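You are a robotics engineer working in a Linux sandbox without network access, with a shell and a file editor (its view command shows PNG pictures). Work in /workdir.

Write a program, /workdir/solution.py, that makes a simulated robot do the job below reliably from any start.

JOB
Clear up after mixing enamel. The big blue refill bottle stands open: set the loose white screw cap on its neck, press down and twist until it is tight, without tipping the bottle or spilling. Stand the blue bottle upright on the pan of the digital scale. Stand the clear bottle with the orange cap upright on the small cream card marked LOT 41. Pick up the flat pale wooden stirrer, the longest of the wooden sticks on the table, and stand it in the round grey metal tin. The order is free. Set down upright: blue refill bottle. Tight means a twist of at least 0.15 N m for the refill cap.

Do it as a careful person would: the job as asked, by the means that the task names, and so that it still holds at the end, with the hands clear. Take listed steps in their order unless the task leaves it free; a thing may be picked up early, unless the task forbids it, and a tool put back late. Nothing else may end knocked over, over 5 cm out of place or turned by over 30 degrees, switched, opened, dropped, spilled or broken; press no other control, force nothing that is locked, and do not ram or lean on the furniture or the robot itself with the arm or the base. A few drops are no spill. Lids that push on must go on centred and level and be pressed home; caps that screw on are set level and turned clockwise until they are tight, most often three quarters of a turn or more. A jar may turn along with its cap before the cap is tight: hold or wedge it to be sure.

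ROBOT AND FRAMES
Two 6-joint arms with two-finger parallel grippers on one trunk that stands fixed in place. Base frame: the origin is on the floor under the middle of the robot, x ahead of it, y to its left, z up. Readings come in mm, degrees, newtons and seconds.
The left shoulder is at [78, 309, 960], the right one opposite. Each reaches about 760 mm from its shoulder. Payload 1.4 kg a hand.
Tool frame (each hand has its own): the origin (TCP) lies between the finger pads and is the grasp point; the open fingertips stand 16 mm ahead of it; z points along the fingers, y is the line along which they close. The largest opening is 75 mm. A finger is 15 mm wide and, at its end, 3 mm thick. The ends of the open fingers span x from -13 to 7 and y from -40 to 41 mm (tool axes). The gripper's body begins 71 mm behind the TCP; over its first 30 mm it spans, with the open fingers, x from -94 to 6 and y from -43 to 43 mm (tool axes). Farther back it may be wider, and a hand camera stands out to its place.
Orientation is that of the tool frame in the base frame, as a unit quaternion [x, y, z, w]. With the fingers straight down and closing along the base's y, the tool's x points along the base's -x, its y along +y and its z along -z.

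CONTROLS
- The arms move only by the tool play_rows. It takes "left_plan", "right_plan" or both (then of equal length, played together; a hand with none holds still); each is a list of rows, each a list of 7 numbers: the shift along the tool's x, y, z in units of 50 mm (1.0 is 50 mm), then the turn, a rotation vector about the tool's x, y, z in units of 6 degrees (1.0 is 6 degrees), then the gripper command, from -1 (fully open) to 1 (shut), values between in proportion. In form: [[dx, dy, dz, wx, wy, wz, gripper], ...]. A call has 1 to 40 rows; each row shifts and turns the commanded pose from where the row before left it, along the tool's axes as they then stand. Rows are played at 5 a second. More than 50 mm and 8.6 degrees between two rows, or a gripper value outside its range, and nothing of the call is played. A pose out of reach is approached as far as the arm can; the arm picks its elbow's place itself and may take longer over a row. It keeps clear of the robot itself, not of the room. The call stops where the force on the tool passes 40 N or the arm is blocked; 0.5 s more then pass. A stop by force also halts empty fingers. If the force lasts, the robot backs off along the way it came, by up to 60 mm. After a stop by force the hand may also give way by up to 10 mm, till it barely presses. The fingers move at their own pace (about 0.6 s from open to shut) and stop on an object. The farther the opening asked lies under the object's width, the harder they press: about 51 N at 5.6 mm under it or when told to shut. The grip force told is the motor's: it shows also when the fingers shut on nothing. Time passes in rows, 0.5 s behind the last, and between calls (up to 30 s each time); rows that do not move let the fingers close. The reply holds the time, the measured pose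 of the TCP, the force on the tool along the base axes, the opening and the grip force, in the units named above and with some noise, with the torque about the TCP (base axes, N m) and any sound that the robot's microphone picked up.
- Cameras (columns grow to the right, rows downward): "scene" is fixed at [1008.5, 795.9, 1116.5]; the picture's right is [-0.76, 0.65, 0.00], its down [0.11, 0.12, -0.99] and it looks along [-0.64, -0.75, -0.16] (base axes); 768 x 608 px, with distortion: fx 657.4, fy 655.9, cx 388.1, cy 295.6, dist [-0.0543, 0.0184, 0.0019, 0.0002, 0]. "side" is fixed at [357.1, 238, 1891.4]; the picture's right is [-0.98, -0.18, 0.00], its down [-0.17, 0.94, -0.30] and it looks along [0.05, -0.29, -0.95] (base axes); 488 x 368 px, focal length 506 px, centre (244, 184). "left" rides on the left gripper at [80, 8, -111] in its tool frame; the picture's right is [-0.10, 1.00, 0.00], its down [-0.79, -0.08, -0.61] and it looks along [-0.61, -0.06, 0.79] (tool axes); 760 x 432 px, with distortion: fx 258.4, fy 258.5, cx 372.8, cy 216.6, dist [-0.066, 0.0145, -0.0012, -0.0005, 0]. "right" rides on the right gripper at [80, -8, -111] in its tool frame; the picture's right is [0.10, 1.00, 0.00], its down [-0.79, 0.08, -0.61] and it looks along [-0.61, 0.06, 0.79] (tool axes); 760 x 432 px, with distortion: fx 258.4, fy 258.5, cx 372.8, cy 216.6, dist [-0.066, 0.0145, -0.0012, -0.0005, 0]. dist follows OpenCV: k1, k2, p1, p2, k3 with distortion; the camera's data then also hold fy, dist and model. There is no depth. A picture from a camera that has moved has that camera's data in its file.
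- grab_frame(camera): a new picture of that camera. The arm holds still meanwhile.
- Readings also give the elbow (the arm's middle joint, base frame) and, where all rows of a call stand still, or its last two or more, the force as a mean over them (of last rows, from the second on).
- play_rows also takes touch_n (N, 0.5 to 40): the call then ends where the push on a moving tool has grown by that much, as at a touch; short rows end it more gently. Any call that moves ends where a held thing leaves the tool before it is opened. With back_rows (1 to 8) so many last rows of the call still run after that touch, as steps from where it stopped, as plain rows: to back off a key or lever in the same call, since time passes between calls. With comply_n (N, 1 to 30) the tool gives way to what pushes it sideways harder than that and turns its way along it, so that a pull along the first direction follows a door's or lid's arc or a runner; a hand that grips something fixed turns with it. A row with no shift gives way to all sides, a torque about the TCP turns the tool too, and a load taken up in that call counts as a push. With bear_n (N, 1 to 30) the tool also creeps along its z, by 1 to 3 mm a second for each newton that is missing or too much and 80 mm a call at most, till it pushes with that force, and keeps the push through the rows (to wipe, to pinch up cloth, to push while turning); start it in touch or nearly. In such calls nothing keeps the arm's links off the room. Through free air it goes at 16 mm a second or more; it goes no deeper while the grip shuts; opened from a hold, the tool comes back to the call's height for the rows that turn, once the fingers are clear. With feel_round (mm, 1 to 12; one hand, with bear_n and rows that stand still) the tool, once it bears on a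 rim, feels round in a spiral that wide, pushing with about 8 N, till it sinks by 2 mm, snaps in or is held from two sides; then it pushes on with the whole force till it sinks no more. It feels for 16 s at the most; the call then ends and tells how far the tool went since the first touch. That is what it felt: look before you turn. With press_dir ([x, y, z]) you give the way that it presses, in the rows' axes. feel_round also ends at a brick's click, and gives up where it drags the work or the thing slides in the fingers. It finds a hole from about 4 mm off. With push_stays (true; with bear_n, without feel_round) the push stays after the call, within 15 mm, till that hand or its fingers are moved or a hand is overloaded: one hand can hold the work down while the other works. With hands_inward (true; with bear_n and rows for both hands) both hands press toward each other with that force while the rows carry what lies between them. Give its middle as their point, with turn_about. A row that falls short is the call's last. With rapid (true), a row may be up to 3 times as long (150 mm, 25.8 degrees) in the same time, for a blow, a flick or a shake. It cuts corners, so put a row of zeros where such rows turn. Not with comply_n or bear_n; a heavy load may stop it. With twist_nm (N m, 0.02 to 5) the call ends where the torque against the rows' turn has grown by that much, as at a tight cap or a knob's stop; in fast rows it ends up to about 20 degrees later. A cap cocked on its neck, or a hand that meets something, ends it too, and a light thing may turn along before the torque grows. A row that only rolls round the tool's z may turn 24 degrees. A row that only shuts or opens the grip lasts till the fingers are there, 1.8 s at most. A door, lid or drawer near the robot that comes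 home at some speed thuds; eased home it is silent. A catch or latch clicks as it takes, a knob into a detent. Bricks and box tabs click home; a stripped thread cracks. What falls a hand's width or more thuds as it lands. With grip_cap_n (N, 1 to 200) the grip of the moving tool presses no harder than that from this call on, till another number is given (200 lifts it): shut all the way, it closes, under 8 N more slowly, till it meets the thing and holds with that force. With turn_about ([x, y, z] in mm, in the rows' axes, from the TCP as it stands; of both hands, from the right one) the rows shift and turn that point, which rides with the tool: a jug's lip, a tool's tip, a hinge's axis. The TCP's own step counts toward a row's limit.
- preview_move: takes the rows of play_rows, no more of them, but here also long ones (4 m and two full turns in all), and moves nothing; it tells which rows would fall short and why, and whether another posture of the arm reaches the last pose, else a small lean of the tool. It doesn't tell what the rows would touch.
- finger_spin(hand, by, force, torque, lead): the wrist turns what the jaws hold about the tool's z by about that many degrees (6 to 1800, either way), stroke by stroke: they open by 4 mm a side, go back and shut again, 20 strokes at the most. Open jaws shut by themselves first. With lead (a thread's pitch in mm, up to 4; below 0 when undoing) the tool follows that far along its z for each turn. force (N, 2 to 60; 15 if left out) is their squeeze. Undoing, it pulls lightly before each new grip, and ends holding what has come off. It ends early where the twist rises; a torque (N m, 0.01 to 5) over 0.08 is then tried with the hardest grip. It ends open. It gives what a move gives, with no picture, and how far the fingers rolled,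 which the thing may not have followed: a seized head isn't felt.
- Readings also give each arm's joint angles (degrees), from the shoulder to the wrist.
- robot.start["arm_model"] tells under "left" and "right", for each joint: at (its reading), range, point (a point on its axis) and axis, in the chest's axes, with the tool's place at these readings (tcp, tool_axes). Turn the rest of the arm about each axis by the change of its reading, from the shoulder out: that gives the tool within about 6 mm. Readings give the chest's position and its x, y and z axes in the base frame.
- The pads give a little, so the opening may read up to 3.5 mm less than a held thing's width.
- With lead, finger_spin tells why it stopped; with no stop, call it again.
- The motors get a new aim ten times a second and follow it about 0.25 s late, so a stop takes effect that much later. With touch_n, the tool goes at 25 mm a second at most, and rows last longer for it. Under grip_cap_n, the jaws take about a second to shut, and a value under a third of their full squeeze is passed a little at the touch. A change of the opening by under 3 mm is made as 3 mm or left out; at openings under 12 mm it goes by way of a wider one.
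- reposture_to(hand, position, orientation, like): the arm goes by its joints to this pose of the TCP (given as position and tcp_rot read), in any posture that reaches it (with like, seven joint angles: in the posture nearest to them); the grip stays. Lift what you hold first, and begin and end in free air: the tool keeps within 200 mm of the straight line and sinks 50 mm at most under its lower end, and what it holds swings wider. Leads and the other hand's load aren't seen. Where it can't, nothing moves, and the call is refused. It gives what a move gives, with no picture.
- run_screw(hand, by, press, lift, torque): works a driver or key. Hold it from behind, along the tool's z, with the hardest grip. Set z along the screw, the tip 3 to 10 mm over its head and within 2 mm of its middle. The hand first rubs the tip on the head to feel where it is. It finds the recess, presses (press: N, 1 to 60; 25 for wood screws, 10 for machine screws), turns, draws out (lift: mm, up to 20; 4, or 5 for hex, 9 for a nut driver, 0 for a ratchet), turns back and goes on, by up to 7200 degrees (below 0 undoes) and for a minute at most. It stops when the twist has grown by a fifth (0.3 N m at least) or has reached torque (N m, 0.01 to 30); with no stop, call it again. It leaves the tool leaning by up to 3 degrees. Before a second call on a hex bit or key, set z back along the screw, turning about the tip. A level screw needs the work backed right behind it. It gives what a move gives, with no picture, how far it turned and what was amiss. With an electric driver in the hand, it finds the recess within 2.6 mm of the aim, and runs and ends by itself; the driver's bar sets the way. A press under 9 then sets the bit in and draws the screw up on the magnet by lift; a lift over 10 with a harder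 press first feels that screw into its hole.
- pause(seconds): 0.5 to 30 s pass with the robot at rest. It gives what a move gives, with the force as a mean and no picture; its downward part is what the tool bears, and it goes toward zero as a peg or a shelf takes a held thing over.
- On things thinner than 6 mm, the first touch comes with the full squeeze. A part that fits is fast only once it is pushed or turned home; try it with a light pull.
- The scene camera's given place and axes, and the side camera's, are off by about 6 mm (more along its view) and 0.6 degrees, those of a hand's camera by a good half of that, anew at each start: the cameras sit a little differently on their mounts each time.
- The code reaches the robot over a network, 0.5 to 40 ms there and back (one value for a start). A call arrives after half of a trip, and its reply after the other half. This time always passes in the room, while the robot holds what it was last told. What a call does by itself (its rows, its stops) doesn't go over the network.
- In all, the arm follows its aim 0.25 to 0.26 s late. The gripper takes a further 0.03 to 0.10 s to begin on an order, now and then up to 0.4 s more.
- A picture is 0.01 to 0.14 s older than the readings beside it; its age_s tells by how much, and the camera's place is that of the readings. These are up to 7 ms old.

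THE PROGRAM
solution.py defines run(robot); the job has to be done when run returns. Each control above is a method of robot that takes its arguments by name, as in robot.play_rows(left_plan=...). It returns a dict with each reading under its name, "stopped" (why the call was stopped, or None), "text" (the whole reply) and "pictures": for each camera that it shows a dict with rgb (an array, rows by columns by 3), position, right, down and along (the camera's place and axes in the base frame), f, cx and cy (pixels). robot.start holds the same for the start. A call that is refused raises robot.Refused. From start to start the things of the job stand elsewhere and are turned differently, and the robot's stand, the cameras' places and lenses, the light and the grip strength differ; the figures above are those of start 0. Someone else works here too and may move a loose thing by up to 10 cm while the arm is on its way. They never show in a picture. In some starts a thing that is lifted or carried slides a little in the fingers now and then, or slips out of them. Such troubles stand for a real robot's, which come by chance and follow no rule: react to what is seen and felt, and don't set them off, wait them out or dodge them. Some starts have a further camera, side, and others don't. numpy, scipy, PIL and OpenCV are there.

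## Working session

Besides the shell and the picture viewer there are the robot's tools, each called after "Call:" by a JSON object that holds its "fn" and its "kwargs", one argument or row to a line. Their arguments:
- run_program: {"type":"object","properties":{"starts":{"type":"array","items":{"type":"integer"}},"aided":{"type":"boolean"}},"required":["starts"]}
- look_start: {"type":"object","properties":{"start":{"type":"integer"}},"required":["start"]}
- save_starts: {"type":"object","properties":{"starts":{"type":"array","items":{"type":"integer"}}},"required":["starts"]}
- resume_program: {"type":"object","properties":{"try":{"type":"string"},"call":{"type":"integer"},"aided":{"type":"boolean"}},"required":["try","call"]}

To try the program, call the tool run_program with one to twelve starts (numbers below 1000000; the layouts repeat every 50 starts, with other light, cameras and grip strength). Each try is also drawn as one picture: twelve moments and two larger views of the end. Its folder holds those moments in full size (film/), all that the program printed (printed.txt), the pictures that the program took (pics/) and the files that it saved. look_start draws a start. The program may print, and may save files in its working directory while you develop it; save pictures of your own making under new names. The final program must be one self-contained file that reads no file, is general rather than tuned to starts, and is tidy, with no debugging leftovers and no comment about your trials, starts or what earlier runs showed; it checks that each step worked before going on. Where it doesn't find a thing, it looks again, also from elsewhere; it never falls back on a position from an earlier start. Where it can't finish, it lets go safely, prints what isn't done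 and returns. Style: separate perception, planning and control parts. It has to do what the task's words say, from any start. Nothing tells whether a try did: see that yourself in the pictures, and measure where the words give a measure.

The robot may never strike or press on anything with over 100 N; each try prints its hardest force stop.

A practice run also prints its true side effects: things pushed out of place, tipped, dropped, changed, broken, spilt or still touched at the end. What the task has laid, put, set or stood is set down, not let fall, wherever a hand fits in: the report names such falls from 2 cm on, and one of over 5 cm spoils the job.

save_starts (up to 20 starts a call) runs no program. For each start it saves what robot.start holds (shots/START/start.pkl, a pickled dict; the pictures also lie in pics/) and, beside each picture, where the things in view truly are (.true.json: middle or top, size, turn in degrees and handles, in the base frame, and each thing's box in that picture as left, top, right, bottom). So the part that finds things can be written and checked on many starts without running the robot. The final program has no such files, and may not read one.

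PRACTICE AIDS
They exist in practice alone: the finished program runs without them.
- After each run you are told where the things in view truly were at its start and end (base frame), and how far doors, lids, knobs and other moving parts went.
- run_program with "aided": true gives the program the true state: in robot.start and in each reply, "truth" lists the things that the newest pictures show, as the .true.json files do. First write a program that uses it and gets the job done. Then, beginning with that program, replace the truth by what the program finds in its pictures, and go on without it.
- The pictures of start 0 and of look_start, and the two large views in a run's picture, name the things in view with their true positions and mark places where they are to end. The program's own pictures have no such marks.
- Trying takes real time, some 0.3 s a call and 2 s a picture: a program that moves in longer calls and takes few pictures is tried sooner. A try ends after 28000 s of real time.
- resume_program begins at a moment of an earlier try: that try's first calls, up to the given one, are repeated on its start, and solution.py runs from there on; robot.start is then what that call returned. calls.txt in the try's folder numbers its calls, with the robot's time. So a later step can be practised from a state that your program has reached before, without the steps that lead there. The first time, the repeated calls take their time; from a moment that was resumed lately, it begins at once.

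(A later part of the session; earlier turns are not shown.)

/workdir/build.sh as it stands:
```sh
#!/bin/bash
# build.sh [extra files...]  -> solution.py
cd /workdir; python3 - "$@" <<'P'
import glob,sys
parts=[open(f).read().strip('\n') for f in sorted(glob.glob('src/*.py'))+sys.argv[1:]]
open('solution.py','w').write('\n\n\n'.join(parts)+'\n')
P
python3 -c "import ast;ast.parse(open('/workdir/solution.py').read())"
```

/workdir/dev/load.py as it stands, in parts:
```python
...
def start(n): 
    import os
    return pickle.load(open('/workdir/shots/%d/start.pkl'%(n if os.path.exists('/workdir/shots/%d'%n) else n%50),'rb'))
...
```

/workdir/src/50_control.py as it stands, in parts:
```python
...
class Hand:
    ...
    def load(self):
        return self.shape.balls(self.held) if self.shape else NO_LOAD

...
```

```bash
cd /workdir && python3 - <<'E'
import glob, json, os, numpy as np
pan={'100029':(418,-378),'100130':(564,79),'100231':(563,26),'100332':(564,-24),'100433':(616,79),'100534':(616,81),'100635':(614,-19),'100736':(567,-25),'100837':(564,82),'100938':(565,30),'101039':(615,30),'101140':(563,27)}
for s,p in pan.items():
    d=f'runs/037_start{s}'
    grabs=[int(l.split()[0]) for l in open(d+'/calls.txt') if 'grab_frame' in l]
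    fs=[f for f in sorted(glob.glob(d+'/pics/*.json')) if not os.path.basename(f).startswith('000')]
    out=[]
    for c,f in list(zip(grabs[::-1],fs[::-1]))[:8]:
        j=json.load(open(f)); v=np.array([*p,906])-j['position']
        z=v@j['along']; u=j['cx']+j['f']*(v@j['right'])/z; w=j['cy']+j['f']*(v@j['down'])/z
        if z>0 and 0<u<760 and 0<w<300 and np.linalg.norm(v)<330: out.append((c,os.path.basename(f)[4:-5],round(np.linalg.norm(v)),round(u),round(w)))
    print(s,len(grabs),len(fs),out)
E
cat > solution.py <<'E'
def run(robot):
    seen = {t["name"]: t for t in robot.start.get("truth") or []}
    cap, bottle = seen.get("refill cap"), seen.get("blue refill bottle")
    if cap and bottle:
        print("cap above bottle middle", cap["centre"][2] - bottle["centre"][2], "tilts", cap["tilt"], bottle["tilt"])
    else:
        print("not in view", list(seen))
E
```

```text
100029 79 79 [(455, 'right', 303, 364, 150), (452, 'right', 251, 12, 241)]
100130 87 87 [(503, 'left', 303, 376, 155), (500, 'left', 204, 371, 181), (484, 'left', 126, 368, 280), (483, 'right', 306, 372, 170), (476, 'left', 140, 368, 274), (471, 'left', 176, 375, 286)]
100231 73 73 [(391, 'left', 309, 374, 143)]
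100332 90 90 [(529, 'right', 303, 371, 157)]
100433 94 94 [(560, 'left', 308, 382, 138), (546, 'right', 300, 293, 51), (545, 'left', 237, 637, 100)]
100534 98 98 [(658, 'left', 309, 377, 128), (655, 'right', 330, 668, 257)]
100635 91 91 [(582, 'right', 305, 371, 140)]
100736 85 85 [(515, 'right', 326, 552, 146), (512, 'right', 301, 373, 157), (498, 'left', 205, 309, 17)]
100837 82 82 [(482, 'left', 306, 379, 140), (479, 'left', 205, 376, 168), (457, 'left', 127, 370, 261), (456, 'right', 306, 373, 178), (450, 'left', 136, 385, 261), (445, 'left', 176, 398, 275)]
100938 89 89 [(498, 'left', 306, 380, 119), (495, 'left', 211, 381, 143), (479, 'left', 132, 393, 229), (478, 'right', 307, 367, 189), (472, 'left', 138, 396, 231), (466, 'left', 176, 400, 252)]
101039 97 97 [(565, 'right', 327, 534, 168), (559, 'left', 305, 380, 130), (556, 'left', 211, 382, 149), (537, 'left', 133, 386, 242), (536, 'right', 307, 357, 192), (528, 'left', 133, 397, 239)]
101140 96 96 [(537, 'right', 266, 594, 114), (531, 'left', 304, 376, 145), (528, 'left', 207, 372, 163), (514, 'left', 124, 372, 259), (513, 'right', 309, 364, 174), (506, 'left', 135, 363, 260)]
```

Call:
{"fn": "resume_program", "kwargs": {
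  "try": "037_start100938",
  "call": 495,
  "aided": true
}}

```text
start 100938: the program ran to its end; ended at 590 s after 0 calls; force stops 0; side effects: none; picture: runs/038_start100938/film.png
truly, at the start (base frame, mm): blue refill bottle middle [365.0, 242.0, 826.0], turned 93.0 degrees; digital scale pan top [562.0, 30.0, 778.0], turned 90.0 degrees; hardener bottle middle [482.0, -95.0, 814.0], turned -51.0 degrees; lot card middle [368.0, -63.0, 760.0], turned -22.0 degrees; wooden stirrer middle [570.0, -280.0, 762.0], turned 90.0 degrees; stick tin middle [637.0, -108.0, 795.0], turned -4.0 degrees; bottle cap middle [482.0, -95.0, 864.0], turned -51.0 degrees; refill cap middle [540.0, 240.0, 768.0], turned 90.0 degrees; digital scale middle [580.0, 30.0, 769.0], turned 90.0 degrees; bottle cap middle [615.0, 430.0, 852.0], turned 90.0 degrees
truly, at the end (base frame, mm): blue refill bottle middle [565.0, 30.0, 844.0], turned 77.0 degrees; digital scale pan top [562.0, 30.0, 778.0], turned 90.0 degrees; hardener bottle middle [368.0, -61.0, 815.0], turned -38.0 degrees; lot card middle [368.0, -63.0, 760.0], turned -22.0 degrees; wooden stirrer middle [624.0, -116.0, 827.0], turned -145.0 degrees; stick tin middle [637.0, -108.0, 795.0], turned -4.0 degrees; refill cap middle [565.0, 30.0, 906.0], turned 157.0 degrees; digital scale middle [580.0, 30.0, 769.0], turned 90.0 degrees; bottle cap middle [368.0, -61.0, 865.0], turned -38.0 degrees; digital scale tare button middle [666.0, 85.0, 779.0], slid to -0.0 (shut 0.0, open 2.0); spray button middle [784.0, 187.0, 861.0], slid to -0.0 (shut 0.0, open 5.0); thinner spray bottle middle [784.0, 187.0, 805.0], turned 30.0 degrees; red earring middle [812.0, 76.0, 772.0], turned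 -55.0 degrees; red earring middle [812.0, 67.0, 768.0], turned -22.0 degrees; red earring middle [813.0, 66.0, 762.0], turned -101.0 degrees; red earring middle [817.0, 88.0, 765.0], turned 136.0 degrees
truly, parts that move: digital scale tare button slides from 0 (shut) to 2 (open) mm: -0 at the start, -0 to -0 on the way, -0 at the end; spray button slides from 0 (shut) to 5 (open) mm: -0 at the start, -0 to -0 on the way, -0 at the end
cap above bottle middle 62.0 tilts 0 0
```

Call:
{"fn": "resume_program", "kwargs": {
  "try": "037_start101039",
  "call": 556,
  "aided": true
}}

```text
start 101039: the program ran to its end; ended at 633 s after 0 calls; force stops 0; side effects: none; picture: runs/039_start101039/film.png
truly, at the start (base frame, mm): blue refill bottle middle [475.0, 208.0, 826.0], turned -68.0 degrees; digital scale pan top [612.0, 30.0, 778.0], turned 90.0 degrees; hardener bottle middle [559.0, -222.0, 814.0], turned 175.0 degrees; lot card middle [413.0, -21.0, 760.0], turned -123.0 degrees; wooden stirrer middle [620.0, -280.0, 762.0], turned 90.0 degrees; stick tin middle [665.0, -137.0, 795.0], turned -27.0 degrees; bottle cap middle [559.0, -222.0, 864.0], turned 175.0 degrees; bottle cap middle [665.0, 430.0, 852.0], turned 90.0 degrees; digital scale middle [630.0, 30.0, 769.0], turned 90.0 degrees
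truly, at the end (base frame, mm): blue refill bottle middle [615.0, 30.0, 844.0], turned -78.0 degrees; digital scale pan top [612.0, 30.0, 778.0], turned 90.0 degrees; hardener bottle middle [418.0, -18.0, 815.0], turned -172.0 degrees; lot card middle [413.0, -21.0, 760.0], turned -123.0 degrees; wooden stirrer middle [648.0, -143.0, 832.0], turned -10.0 degrees; stick tin middle [665.0, -137.0, 795.0], turned -27.0 degrees; refill cap middle [615.0, 30.0, 906.0], turned 167.0 degrees; bottle cap middle [418.0, -18.0, 865.0], turned -172.0 degrees; digital scale middle [630.0, 30.0, 769.0], turned 90.0 degrees; digital scale tare button middle [716.0, 85.0, 779.0], slid to -0.0 (shut 0.0, open 2.0); spray button middle [834.0, 187.0, 861.0], slid to -0.0 (shut 0.0, open 5.0); thinner spray bottle middle [834.0, 187.0, 805.0], turned 30.0 degrees; red earring middle [862.0, 76.0, 772.0], turned -55.0 degrees; red earring middle [865.0, 75.0, 769.0], turned -87.0 degrees; red earring middle [863.0, 66.0, 762.0], turned -101.0 degrees; bottle cap middle [845.0, 252.0, 848.0], turned 90.0 degrees
truly, parts that move: digital scale tare button slides from 0 (shut) to 2 (open) mm: -0 at the start, -0 to -0 on the way, -0 at the end; spray button slides from 0 (shut) to 5 (open) mm: -0 at the start, -0 to -0 on the way, -0 at the end
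cap above bottle middle 62.0 tilts 0 0
```

Call:
{"fn": "resume_program", "kwargs": {
  "try": "037_start101140",
  "call": 528,
  "aided": true
}}

```text
start 101140: the program ran to its end; ended at 626 s after 0 calls; force stops 0; side effects: none; picture: runs/040_start101140/film.png
truly, at the start (base frame, mm): blue refill bottle middle [426.0, 259.0, 826.0], turned -64.0 degrees; digital scale pan top [562.0, 30.0, 778.0], turned 90.0 degrees; hardener bottle middle [450.0, -200.0, 814.0], turned 62.0 degrees; lot card middle [384.0, 30.0, 760.0], turned 97.0 degrees; wooden stirrer middle [570.0, -280.0, 762.0], turned 90.0 degrees; stick tin middle [682.0, -109.0, 795.0], turned -46.0 degrees; bottle cap middle [450.0, -200.0, 864.0], turned 62.0 degrees; bottle cap middle [615.0, 430.0, 852.0], turned 90.0 degrees; black enamel bottle middle [615.0, 430.0, 808.0], turned 90.0 degrees; digital scale middle [580.0, 30.0, 769.0], turned 90.0 degrees; refill cap middle [540.0, 240.0, 768.0], turned 90.0 degrees
truly, at the end (base frame, mm): blue refill bottle middle [563.0, 27.0, 844.0], turned -97.0 degrees; digital scale pan top [562.0, 30.0, 778.0], turned 90.0 degrees; hardener bottle middle [383.0, 29.0, 815.0], turned 61.0 degrees; lot card middle [384.0, 30.0, 760.0], turned 97.0 degrees; wooden stirrer middle [665.0, -114.0, 832.0], turned -141.0 degrees; stick tin middle [682.0, -109.0, 795.0], turned -46.0 degrees; refill cap middle [563.0, 27.0, 906.0], turned 151.0 degrees; bottle cap middle [383.0, 29.0, 865.0], turned 61.0 degrees; digital scale middle [580.0, 30.0, 769.0], turned 90.0 degrees; digital scale tare button middle [666.0, 85.0, 779.0], slid to -0.0 (shut 0.0, open 2.0); spray button middle [785.0, 186.0, 861.0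], slid to -0.0 (shut 0.0, open 5.0); thinner spray bottle middle [785.0, 186.0, 805.0], turned 30.0 degrees; red earring middle [813.0, 75.0, 772.0], turned -55.0 degrees; red earring middle [812.0, 66.0, 768.0], turned -22.0 degrees; red earring middle [815.0, 74.0, 769.0], turned -87.0 degrees; red earring middle [813.0, 65.0, 762.0], turned -101.0 degrees
truly, parts that move: digital scale tare button slides from 0 (shut) to 2 (open) mm: -0 at the start, -0 to -0 on the way, -0 at the end; spray button slides from 0 (shut) to 5 (open) mm: -0 at the start, -0 to -0 on the way, -0 at the end
cap above bottle middle 62.0 tilts 0 0
```

Call:
{"fn": "resume_program", "kwargs": {
  "try": "037_start100837",
  "call": 479,
  "aided": true
}}

```text
start 100837: the program ran to its end; ended at 552 s after 0 calls; force stops 0; side effects: none; picture: runs/041_start100837/film.png
truly, at the start (base frame, mm): blue refill bottle middle [491.0, 218.0, 826.0], turned -91.0 degrees; digital scale pan top [562.0, 80.0, 778.0], turned 90.0 degrees; hardener bottle middle [368.0, -267.0, 814.0], turned 112.0 degrees; lot card middle [352.0, -92.0, 760.0], turned 160.0 degrees; wooden stirrer middle [570.0, -230.0, 762.0], turned 90.0 degrees; stick tin middle [647.0, -112.0, 795.0], turned -10.0 degrees; bottle cap middle [368.0, -267.0, 864.0], turned 112.0 degrees; bottle cap middle [615.0, 480.0, 852.0], turned 90.0 degrees; refill cap middle [540.0, 290.0, 768.0], turned 90.0 degrees; black enamel bottle middle [615.0, 480.0, 808.0], turned 90.0 degrees; digital scale middle [580.0, 80.0, 769.0], turned 90.0 degrees; bottle cap middle [670.0, 425.0, 852.0], turned 90.0 degrees
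truly, at the end (base frame, mm): blue refill bottle middle [564.0, 82.0, 844.0], turned -103.0 degrees; digital scale pan top [562.0, 80.0, 778.0], turned 90.0 degrees; hardener bottle middle [352.0, -90.0, 815.0], turned 140.0 degrees; lot card middle [352.0, -92.0, 760.0], turned 160.0 degrees; wooden stirrer middle [640.0, -126.0, 827.0], turned -136.0 degrees; stick tin middle [647.0, -112.0, 795.0], turned -10.0 degrees; refill cap middle [564.0, 82.0, 906.0], turned 159.0 degrees; digital scale middle [580.0, 80.0, 769.0], turned 90.0 degrees; digital scale tare button middle [666.0, 135.0, 779.0], slid to -0.0 (shut 0.0, open 2.0); bottle cap middle [352.0, -90.0, 865.0], turned 140.0 degrees; spray button middle [784.0, 237.0, 861.0], slid to -0.0 (shut 0.0, open 5.0); thinner spray bottle middle [784.0, 237.0, 805.0], turned 30.0 degrees; red earring middle [812.0, 126.0, 772.0], turned -55.0 degrees; red earring middle [812.0, 117.0, 768.0], turned -22.0 degrees; red earring middle [815.0, 125.0, 769.0], turned -87.0 degrees; red earring middle [812.0, 128.0, 762.0], turned 94.0 degrees
truly, parts that move: digital scale tare button slides from 0 (shut) to 2 (open) mm: -0 at the start, -0 to -0 on the way, -0 at the end; spray button slides from 0 (shut) to 5 (open) mm: -0 at the start, -0 to -0 on the way, -0 at the end
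cap above bottle middle 62.0 tilts 0 0
```

Call:
{"fn": "resume_program", "kwargs": {
  "try": "037_start100736",
  "call": 512,
  "aided": true
}}

```text
start 100736: the program ran to its end; ended at 609 s after 0 calls; force stops 0; side effects: none; picture: runs/042_start100736/film.png
truly, at the start (base frame, mm): blue refill bottle middle [349.0, 203.0, 826.0], turned -109.0 degrees; digital scale pan top [562.0, -20.0, 778.0], turned 90.0 degrees; hardener bottle middle [452.0, -258.0, 814.0], turned -148.0 degrees; lot card middle [372.0, -122.0, 760.0], turned 99.0 degrees; wooden stirrer middle [570.0, -330.0, 762.0], turned 90.0 degrees; stick tin middle [717.0, -196.0, 795.0], turned -83.0 degrees; bottle cap middle [452.0, -258.0, 864.0], turned -148.0 degrees; bottle cap middle [615.0, 380.0, 852.0], turned 90.0 degrees; digital scale middle [580.0, -20.0, 769.0], turned 90.0 degrees; black enamel bottle middle [615.0, 380.0, 808.0], turned 90.0 degrees; bottle cap middle [675.0, 435.0, 852.0], turned 90.0 degrees; refill cap middle [540.0, 190.0, 768.0], turned 90.0 degrees; bottle cap middle [670.0, 325.0, 852.0], turned 90.0 degrees
truly, at the end (base frame, mm): blue refill bottle middle [567.0, -25.0, 844.0], turned -128.0 degrees; digital scale pan top [562.0, -20.0, 778.0], turned 90.0 degrees; hardener bottle middle [373.0, -121.0, 815.0], turned -125.0 degrees; lot card middle [372.0, -122.0, 760.0], turned 99.0 degrees; wooden stirrer middle [733.0, -201.0, 824.0], turned -109.0 degrees; stick tin middle [717.0, -196.0, 795.0], turned -83.0 degrees; refill cap middle [567.0, -25.0, 906.0], turned 156.0 degrees; bottle cap middle [373.0, -121.0, 865.0], turned -125.0 degrees; digital scale middle [580.0, -20.0, 769.0], turned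 90.0 degrees; digital scale tare button middle [666.0, 35.0, 779.0], slid to -0.0 (shut 0.0, open 2.0); spray button middle [784.0, 137.0, 861.0], slid to -0.0 (shut 0.0, open 5.0); bottle cap middle [615.0, 380.0, 852.0], turned 90.0 degrees
truly, parts that move: spray button slides from 0 (shut) to 5 (open) mm: -0 at the start, -0 to -0 on the way, -0 at the end; digital scale tare button slides from 0 (shut) to 2 (open) mm: -0 at the start, -0 to -0 on the way, -0 at the end
cap above bottle middle 62.0 tilts 0 0
```

Call:
{"fn": "resume_program", "kwargs": {
  "try": "037_start100635",
  "call": 582,
  "aided": true
}}

```text
start 100635: the program ran to its end; ended at 636 s after 0 calls; force stops 0; side effects: none; picture: runs/043_start100635/film.png
truly, at the start (base frame, mm): blue refill bottle middle [431.0, 231.0, 826.0], turned 168.0 degrees; digital scale pan top [612.0, -20.0, 778.0], turned 90.0 degrees; hardener bottle middle [605.0, -226.0, 814.0], turned -77.0 degrees; lot card middle [421.0, -103.0, 760.0], turned -9.0 degrees; wooden stirrer middle [620.0, -330.0, 762.0], turned 90.0 degrees; stick tin middle [740.0, -257.0, 795.0], turned 78.0 degrees; bottle cap middle [605.0, -226.0, 864.0], turned -77.0 degrees; bottle cap middle [665.0, 380.0, 852.0], turned 90.0 degrees
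truly, at the end (base frame, mm): blue refill bottle middle [614.0, -19.0, 844.0], turned 126.0 degrees; digital scale pan top [612.0, -20.0, 778.0], turned 90.0 degrees; hardener bottle middle [427.0, -98.0, 815.0], turned -55.0 degrees; lot card middle [421.0, -103.0, 760.0], turned -9.0 degrees; wooden stirrer middle [753.0, -267.0, 824.0], turned -127.0 degrees; stick tin middle [740.0, -257.0, 795.0], turned 78.0 degrees; bottle cap middle [427.0, -98.0, 865.0], turned -55.0 degrees; refill cap middle [614.0, -19.0, 906.0], turned 139.0 degrees; digital scale middle [630.0, -20.0, 769.0], turned 90.0 degrees; digital scale tare button middle [716.0, 35.0, 779.0], slid to -0.0 (shut 0.0, open 2.0); spray button middle [834.0, 137.0, 861.0], slid to -0.0 (shut 0.0, open 5.0)
truly, parts that move: digital scale tare button slides from 0 (shut) to 2 (open) mm: -0 at the start, -0 to -0 on the way, -0 at the end; spray button slides from 0 (shut) to 5 (open) mm: -0 at the start, -0 to -0 on the way, -0 at the end
cap above bottle middle 62.0 tilts 0 0
```

Call:
{"fn": "resume_program", "kwargs": {
  "try": "037_start100534",
  "call": 658,
  "aided": true
}}

```text
start 100534: the program ran to its end; ended at 694 s after 0 calls; force stops 0; side effects: none; picture: runs/044_start100534/film.png
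truly, at the start (base frame, mm): blue refill bottle middle [399.0, 261.0, 826.0], turned 43.0 degrees; digital scale pan top [612.0, 80.0, 778.0], turned 90.0 degrees; hardener bottle middle [414.0, -197.0, 814.0], turned -79.0 degrees; lot card middle [517.0, -98.0, 760.0], turned -75.0 degrees; wooden stirrer middle [620.0, -230.0, 762.0], turned 90.0 degrees; stick tin middle [729.0, -154.0, 795.0], turned -95.0 degrees; bottle cap middle [414.0, -197.0, 864.0], turned -79.0 degrees; refill cap middle [590.0, 290.0, 768.0], turned 90.0 degrees; digital scale middle [630.0, 80.0, 769.0], turned 90.0 degrees
truly, at the end (base frame, mm): blue refill bottle middle [616.0, 81.0, 844.0], turned 29.0 degrees; digital scale pan top [612.0, 80.0, 778.0], turned 90.0 degrees; hardener bottle middle [518.0, -95.0, 815.0], turned -71.0 degrees; lot card middle [517.0, -98.0, 760.0], turned -75.0 degrees; wooden stirrer middle [745.0, -148.0, 824.0], turned -70.0 degrees; stick tin middle [729.0, -154.0, 795.0], turned -95.0 degrees; bottle cap middle [518.0, -95.0, 865.0], turned -71.0 degrees; refill cap middle [616.0, 81.0, 906.0], turned 161.0 degrees; cigarette butt middle [725.0, -290.0, 767.0], turned -20.0 degrees; lump of char middle [752.0, -295.0, 767.0], turned 90.0 degrees; black ashtray middle [771.0, -303.0, 774.0], turned 89.0 degrees; lump of char middle [775.0, -298.0, 766.0], turned 130.0 degrees; twisted foil scrap middle [774.0, -312.0, 768.0], turned 90.0 degrees; twisted foil scrap middle [776.0, -333.0, 769.0], turned 90.0 degrees; lump of char middle [814.0, -298.0, 766.0], turned 170.0 degrees; cigarette butt middle [818.0, -314.0, 767.0], turned 36.0 degrees
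truly, parts that move: digital scale tare button slides from 0 (shut) to 2 (open) mm: -0 at the start, -0 to -0 on the way, -0 at the end; spray button slides from 0 (shut) to 5 (open) mm: -0 at the start, -0 to -0 on the way, -0 at the end
cap above bottle middle 62.0 tilts 0 0
```

Call:
{"fn": "resume_program", "kwargs": {
  "try": "037_start100433",
  "call": 560,
  "aided": true
}}

```text
start 100433: the program ran to its end; ended at 609 s after 0 calls; force stops 0; side effects: none; picture: runs/045_start100433/film.png
truly, at the start (base frame, mm): blue refill bottle middle [517.0, 300.0, 826.0], turned 110.0 degrees; digital scale pan top [612.0, 80.0, 778.0], turned 90.0 degrees; hardener bottle middle [436.0, -186.0, 814.0], turned -36.0 degrees; lot card middle [421.0, 78.0, 760.0], turned -176.0 degrees; wooden stirrer middle [620.0, -230.0, 762.0], turned 90.0 degrees; stick tin middle [674.0, -102.0, 795.0], turned 148.0 degrees; bottle cap middle [436.0, -186.0, 864.0], turned -37.0 degrees
truly, at the end (base frame, mm): blue refill bottle middle [616.0, 79.0, 844.0], turned 88.0 degrees; digital scale pan top [612.0, 80.0, 778.0], turned 90.0 degrees; hardener bottle middle [420.0, 81.0, 815.0], turned -6.0 degrees; lot card middle [421.0, 78.0, 760.0], turned -176.0 degrees; wooden stirrer middle [662.0, -92.0, 828.0], turned -3.0 degrees; stick tin middle [674.0, -102.0, 795.0], turned 148.0 degrees; refill cap middle [616.0, 79.0, 906.0], turned 160.0 degrees; bottle cap middle [420.0, 81.0, 865.0], turned -6.0 degrees; cigarette butt middle [725.0, -291.0, 767.0], turned -20.0 degrees; lump of char middle [752.0, -295.0, 767.0], turned 90.0 degrees; black ashtray middle [771.0, -303.0, 774.0], turned 89.0 degrees; lump of char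 middle [775.0, -299.0, 766.0], turned 130.0 degrees; twisted foil scrap middle [774.0, -313.0, 768.0], turned 90.0 degrees; twisted foil scrap middle [776.0, -333.0, 769.0], turned 90.0 degrees; lump of char middle [814.0, -298.0, 766.0], turned 170.0 degrees; cigarette butt middle [817.0, -315.0, 767.0], turned 36.0 degrees
truly, parts that move: digital scale tare button slides from 0 (shut) to 2 (open) mm: -0 at the start, -0 to -0 on the way, -0 at the end; spray button slides from 0 (shut) to 5 (open) mm: -0 at the start, -0 to -0 on the way, -0 at the end
cap above bottle middle 62.0 tilts 0 0
```

Call:
{"fn": "resume_program", "kwargs": {
  "try": "037_start100332",
  "call": 529,
  "aided": true
}}

```text
start 100332: the program ran to its end; ended at 614 s after 0 calls; force stops 0; side effects: none; picture: runs/046_start100332/film.png
truly, at the start (base frame, mm): blue refill bottle middle [336.0, 196.0, 826.0], turned 132.0 degrees; digital scale pan top [562.0, -20.0, 778.0], turned 90.0 degrees; hardener bottle middle [315.0, -176.0, 814.0], turned 19.0 degrees; lot card middle [354.0, -17.0, 760.0], turned -148.0 degrees; wooden stirrer middle [570.0, -330.0, 762.0], turned 90.0 degrees; stick tin middle [698.0, -265.0, 795.0], turned 3.0 degrees; bottle cap middle [315.0, -176.0, 864.0], turned 19.0 degrees; refill cap middle [540.0, 190.0, 768.0], turned 90.0 degrees; digital scale middle [580.0, -20.0, 769.0], turned 90.0 degrees
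truly, at the end (base frame, mm): blue refill bottle middle [564.0, -24.0, 844.0], turned 130.0 degrees; digital scale pan top [562.0, -20.0, 778.0], turned 90.0 degrees; hardener bottle middle [354.0, -16.0, 815.0], turned 37.0 degrees; lot card middle [354.0, -17.0, 760.0], turned -148.0 degrees; wooden stirrer middle [712.0, -274.0, 824.0], turned -126.0 degrees; stick tin middle [698.0, -265.0, 795.0], turned 3.0 degrees; refill cap middle [564.0, -24.0, 906.0], turned 165.0 degrees; bottle cap middle [354.0, -16.0, 865.0], turned 37.0 degrees; digital scale middle [580.0, -20.0, 769.0], turned 90.0 degrees; digital scale tare button middle [666.0, 35.0, 779.0], slid to -0.0 (shut 0.0, open 2.0); spray button middle [784.0, 137.0, 861.0], slid to -0.0 (shut 0.0, open 5.0); bottle cap middle [615.0, 380.0, 852.0], turned 90.0 degrees
truly, parts that move: spray button slides from 0 (shut) to 5 (open) mm: -0 at the start, -0 to -0 on the way, -0 at the end; digital scale tare button slides from 0 (shut) to 2 (open) mm: -0 at the start, -0 to -0 on the way, -0 at the end
cap above bottle middle 62.0 tilts 0 0
```

Call:
{"fn": "resume_program", "kwargs": {
  "try": "037_start100231",
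  "call": 391,
  "aided": true
}}

```text
start 100231: the program ran to its end; ended at 488 s after 0 calls; force stops 0; side effects: none; picture: runs/047_start100231/film.png
truly, at the start (base frame, mm): blue refill bottle middle [416.0, 178.0, 826.0], turned 123.0 degrees; digital scale pan top [562.0, 30.0, 778.0], turned 90.0 degrees; hardener bottle middle [336.0, -110.0, 814.0], turned -23.0 degrees; lot card middle [477.0, -148.0, 760.0], turned -54.0 degrees; wooden stirrer middle [570.0, -280.0, 762.0], turned 90.0 degrees; stick tin middle [622.0, -207.0, 795.0], turned -74.0 degrees; bottle cap middle [336.0, -110.0, 864.0], turned -23.0 degrees; bottle cap middle [615.0, 430.0, 852.0], turned 90.0 degrees; black enamel bottle middle [615.0, 430.0, 808.0], turned 90.0 degrees; refill cap middle [540.0, 240.0, 768.0], turned 90.0 degrees; digital scale middle [580.0, 30.0, 769.0], turned 90.0 degrees; bottle cap middle [675.0, 485.0, 852.0], turned 90.0 degrees; bottle cap middle [670.0, 375.0, 852.0], turned 90.0 degrees
truly, at the end (base frame, mm): blue refill bottle middle [563.0, 26.0, 844.0], turned 113.0 degrees; digital scale pan top [562.0, 30.0, 778.0], turned 90.0 degrees; hardener bottle middle [481.0, -148.0, 815.0], turned -38.0 degrees; lot card middle [477.0, -148.0, 760.0], turned -54.0 degrees; wooden stirrer middle [621.0, -190.0, 824.0], turned 4.0 degrees; stick tin middle [622.0, -207.0, 795.0], turned -74.0 degrees; refill cap middle [563.0, 26.0, 906.0], turned 159.0 degrees; bottle cap middle [481.0, -148.0, 865.0], turned -38.0 degrees; cigarette butt middle [675.0, -341.0, 767.0], turned -20.0 degrees; black ashtray middle [721.0, -353.0, 774.0], turned 89.0 degrees; twisted foil scrap middle [724.0, -363.0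, 768.0], turned 90.0 degrees; twisted foil scrap middle [726.0, -383.0, 769.0], turned 90.0 degrees; lump of char middle [764.0, -348.0, 766.0], turned 170.0 degrees; twisted foil scrap middle [753.0, -384.0, 768.0], turned 90.0 degrees; cigarette butt middle [767.0, -365.0, 767.0], turned 36.0 degrees; digital scale middle [580.0, 30.0, 769.0], turned 90.0 degrees
truly, parts that move: digital scale tare button slides from 0 (shut) to 2 (open) mm: -0 at the start, -0 to -0 on the way, -0 at the end; spray button slides from 0 (shut) to 5 (open) mm: -0 at the start, -0 to -0 on the way, -0 at the end
cap above bottle middle 62.0 tilts 0 0
```

Call:
{"fn": "resume_program", "kwargs": {
  "try": "037_start100130",
  "call": 500,
  "aided": true
}}

```text
start 100130: the program ran to its end; ended at 584 s after 0 calls; force stops 0; side effects: none; picture: runs/048_start100130/film.png
truly, at the start (base frame, mm): blue refill bottle middle [454.0, 353.0, 826.0], turned 65.0 degrees; digital scale pan top [562.0, 80.0, 778.0], turned 90.0 degrees; hardener bottle middle [318.0, -204.0, 814.0], turned 74.0 degrees; lot card middle [378.0, 2.0, 760.0], turned 9.0 degrees; wooden stirrer middle [570.0, -230.0, 762.0], turned 90.0 degrees; stick tin middle [622.0, -97.0, 795.0], turned -107.0 degrees; bottle cap middle [318.0, -204.0, 864.0], turned 74.0 degrees; refill cap middle [540.0, 290.0, 768.0], turned 90.0 degrees; digital scale middle [580.0, 80.0, 769.0], turned 90.0 degrees; digital scale tare button middle [666.0, 135.0, 779.0], slid to -0.0 (shut 0.0, open 2.0)
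truly, at the end (base frame, mm): blue refill bottle middle [564.0, 79.0, 844.0], turned 31.0 degrees; digital scale pan top [562.0, 80.0, 778.0], turned 90.0 degrees; hardener bottle middle [377.0, 2.0, 815.0], turned 98.0 degrees; lot card middle [378.0, 2.0, 760.0], turned 9.0 degrees; wooden stirrer middle [603.0, -93.0, 833.0], turned -131.0 degrees; stick tin middle [622.0, -97.0, 795.0], turned -107.0 degrees; refill cap middle [564.0, 79.0, 906.0], turned 110.0 degrees; bottle cap middle [377.0, 2.0, 865.0], turned 98.0 degrees; digital scale middle [580.0, 80.0, 769.0], turned 90.0 degrees; digital scale tare button middle [666.0, 135.0, 779.0], slid to -0.0 (shut 0.0, open 2.0); spray button middle [785.0, 236.0, 861.0], slid to -0.0 (shut 0.0, open 5.0); thinner spray bottle middle [785.0, 236.0, 805.0], turned 30.0 degrees; red earring middle [813.0, 125.0, 772.0], turned -55.0 degrees; red earring middle [813.0, 115.0, 762.0], turned -101.0 degrees; bottle cap middle [796.0, 302.0, 848.0], turned 90.0 degrees; used mixing cup middle [737.0, 339.0, 780.0], turned 90.0 degrees
truly, parts that move: digital scale tare button slides from 0 (shut) to 2 (open) mm: -0 at the start, -0 to -0 on the way, -0 at the end; spray button slides from 0 (shut) to 5 (open) mm: -0 at the start, -0 to -0 on the way, -0 at the end
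cap above bottle middle 62.0 tilts 0 0
```

```bash
cd /workdir && ./build.sh && sha1sum solution.py bak/solution_final.py runs/037_start*/solution.py | awk '{print $1}' | sort | uniq -c && wc -l solution.py && python3 -c "import solution; print(callable(solution.run))" && grep -c "truth\|open(\|pickle\|imwrite" solution.py; grep -n "^import\|^from" solution.py; grep -n "print(" solution.py; sed -n 1,22p solution.py
```

```text
     14 717b934c74095924ad8104dc4f3a87a27a29a848
2016 solution.py
True
0
9:import copy
10:import re
11:from collections import namedtuple
12:from contextlib import contextmanager, suppress
13:from functools import cached_property
14:from itertools import chain, cycle, permutations, product
16:import cv2
17:import numpy as np
18:from numpy import degrees, radians
19:from numpy.linalg import norm
20:from scipy import ndimage
21:from scipy.optimize import least_squares
22:from scipy.spatial import cKDTree
23:from scipy.spatial.distance import cdist
24:from scipy.spatial.transform import Rotation
1990:            print(f"Setback: {setback}.")
2016:    print(f"Not done: {'; '.join(undone)}." if undone else "The job is done.")
"""Clear up after mixing enamel: cap the refill bottle and put it, the hardener and the stirrer away.

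The hand cameras first survey the table, which calibrates the arms, finds the things and maps the
clutter. Each step then looks again before it grasps or lets go, and checks its result.
The file has four parts: geometry, perception, planning and control.
"""


import copy
import re
from collections import namedtuple
from contextlib import contextmanager, suppress
from functools import cached_property
from itertools import chain, cycle, permutations, product

import cv2
import numpy as np
from numpy import degrees, radians
from numpy.linalg import norm
from scipy import ndimage
from scipy.optimize import least_squares
from scipy.spatial import cKDTree
```

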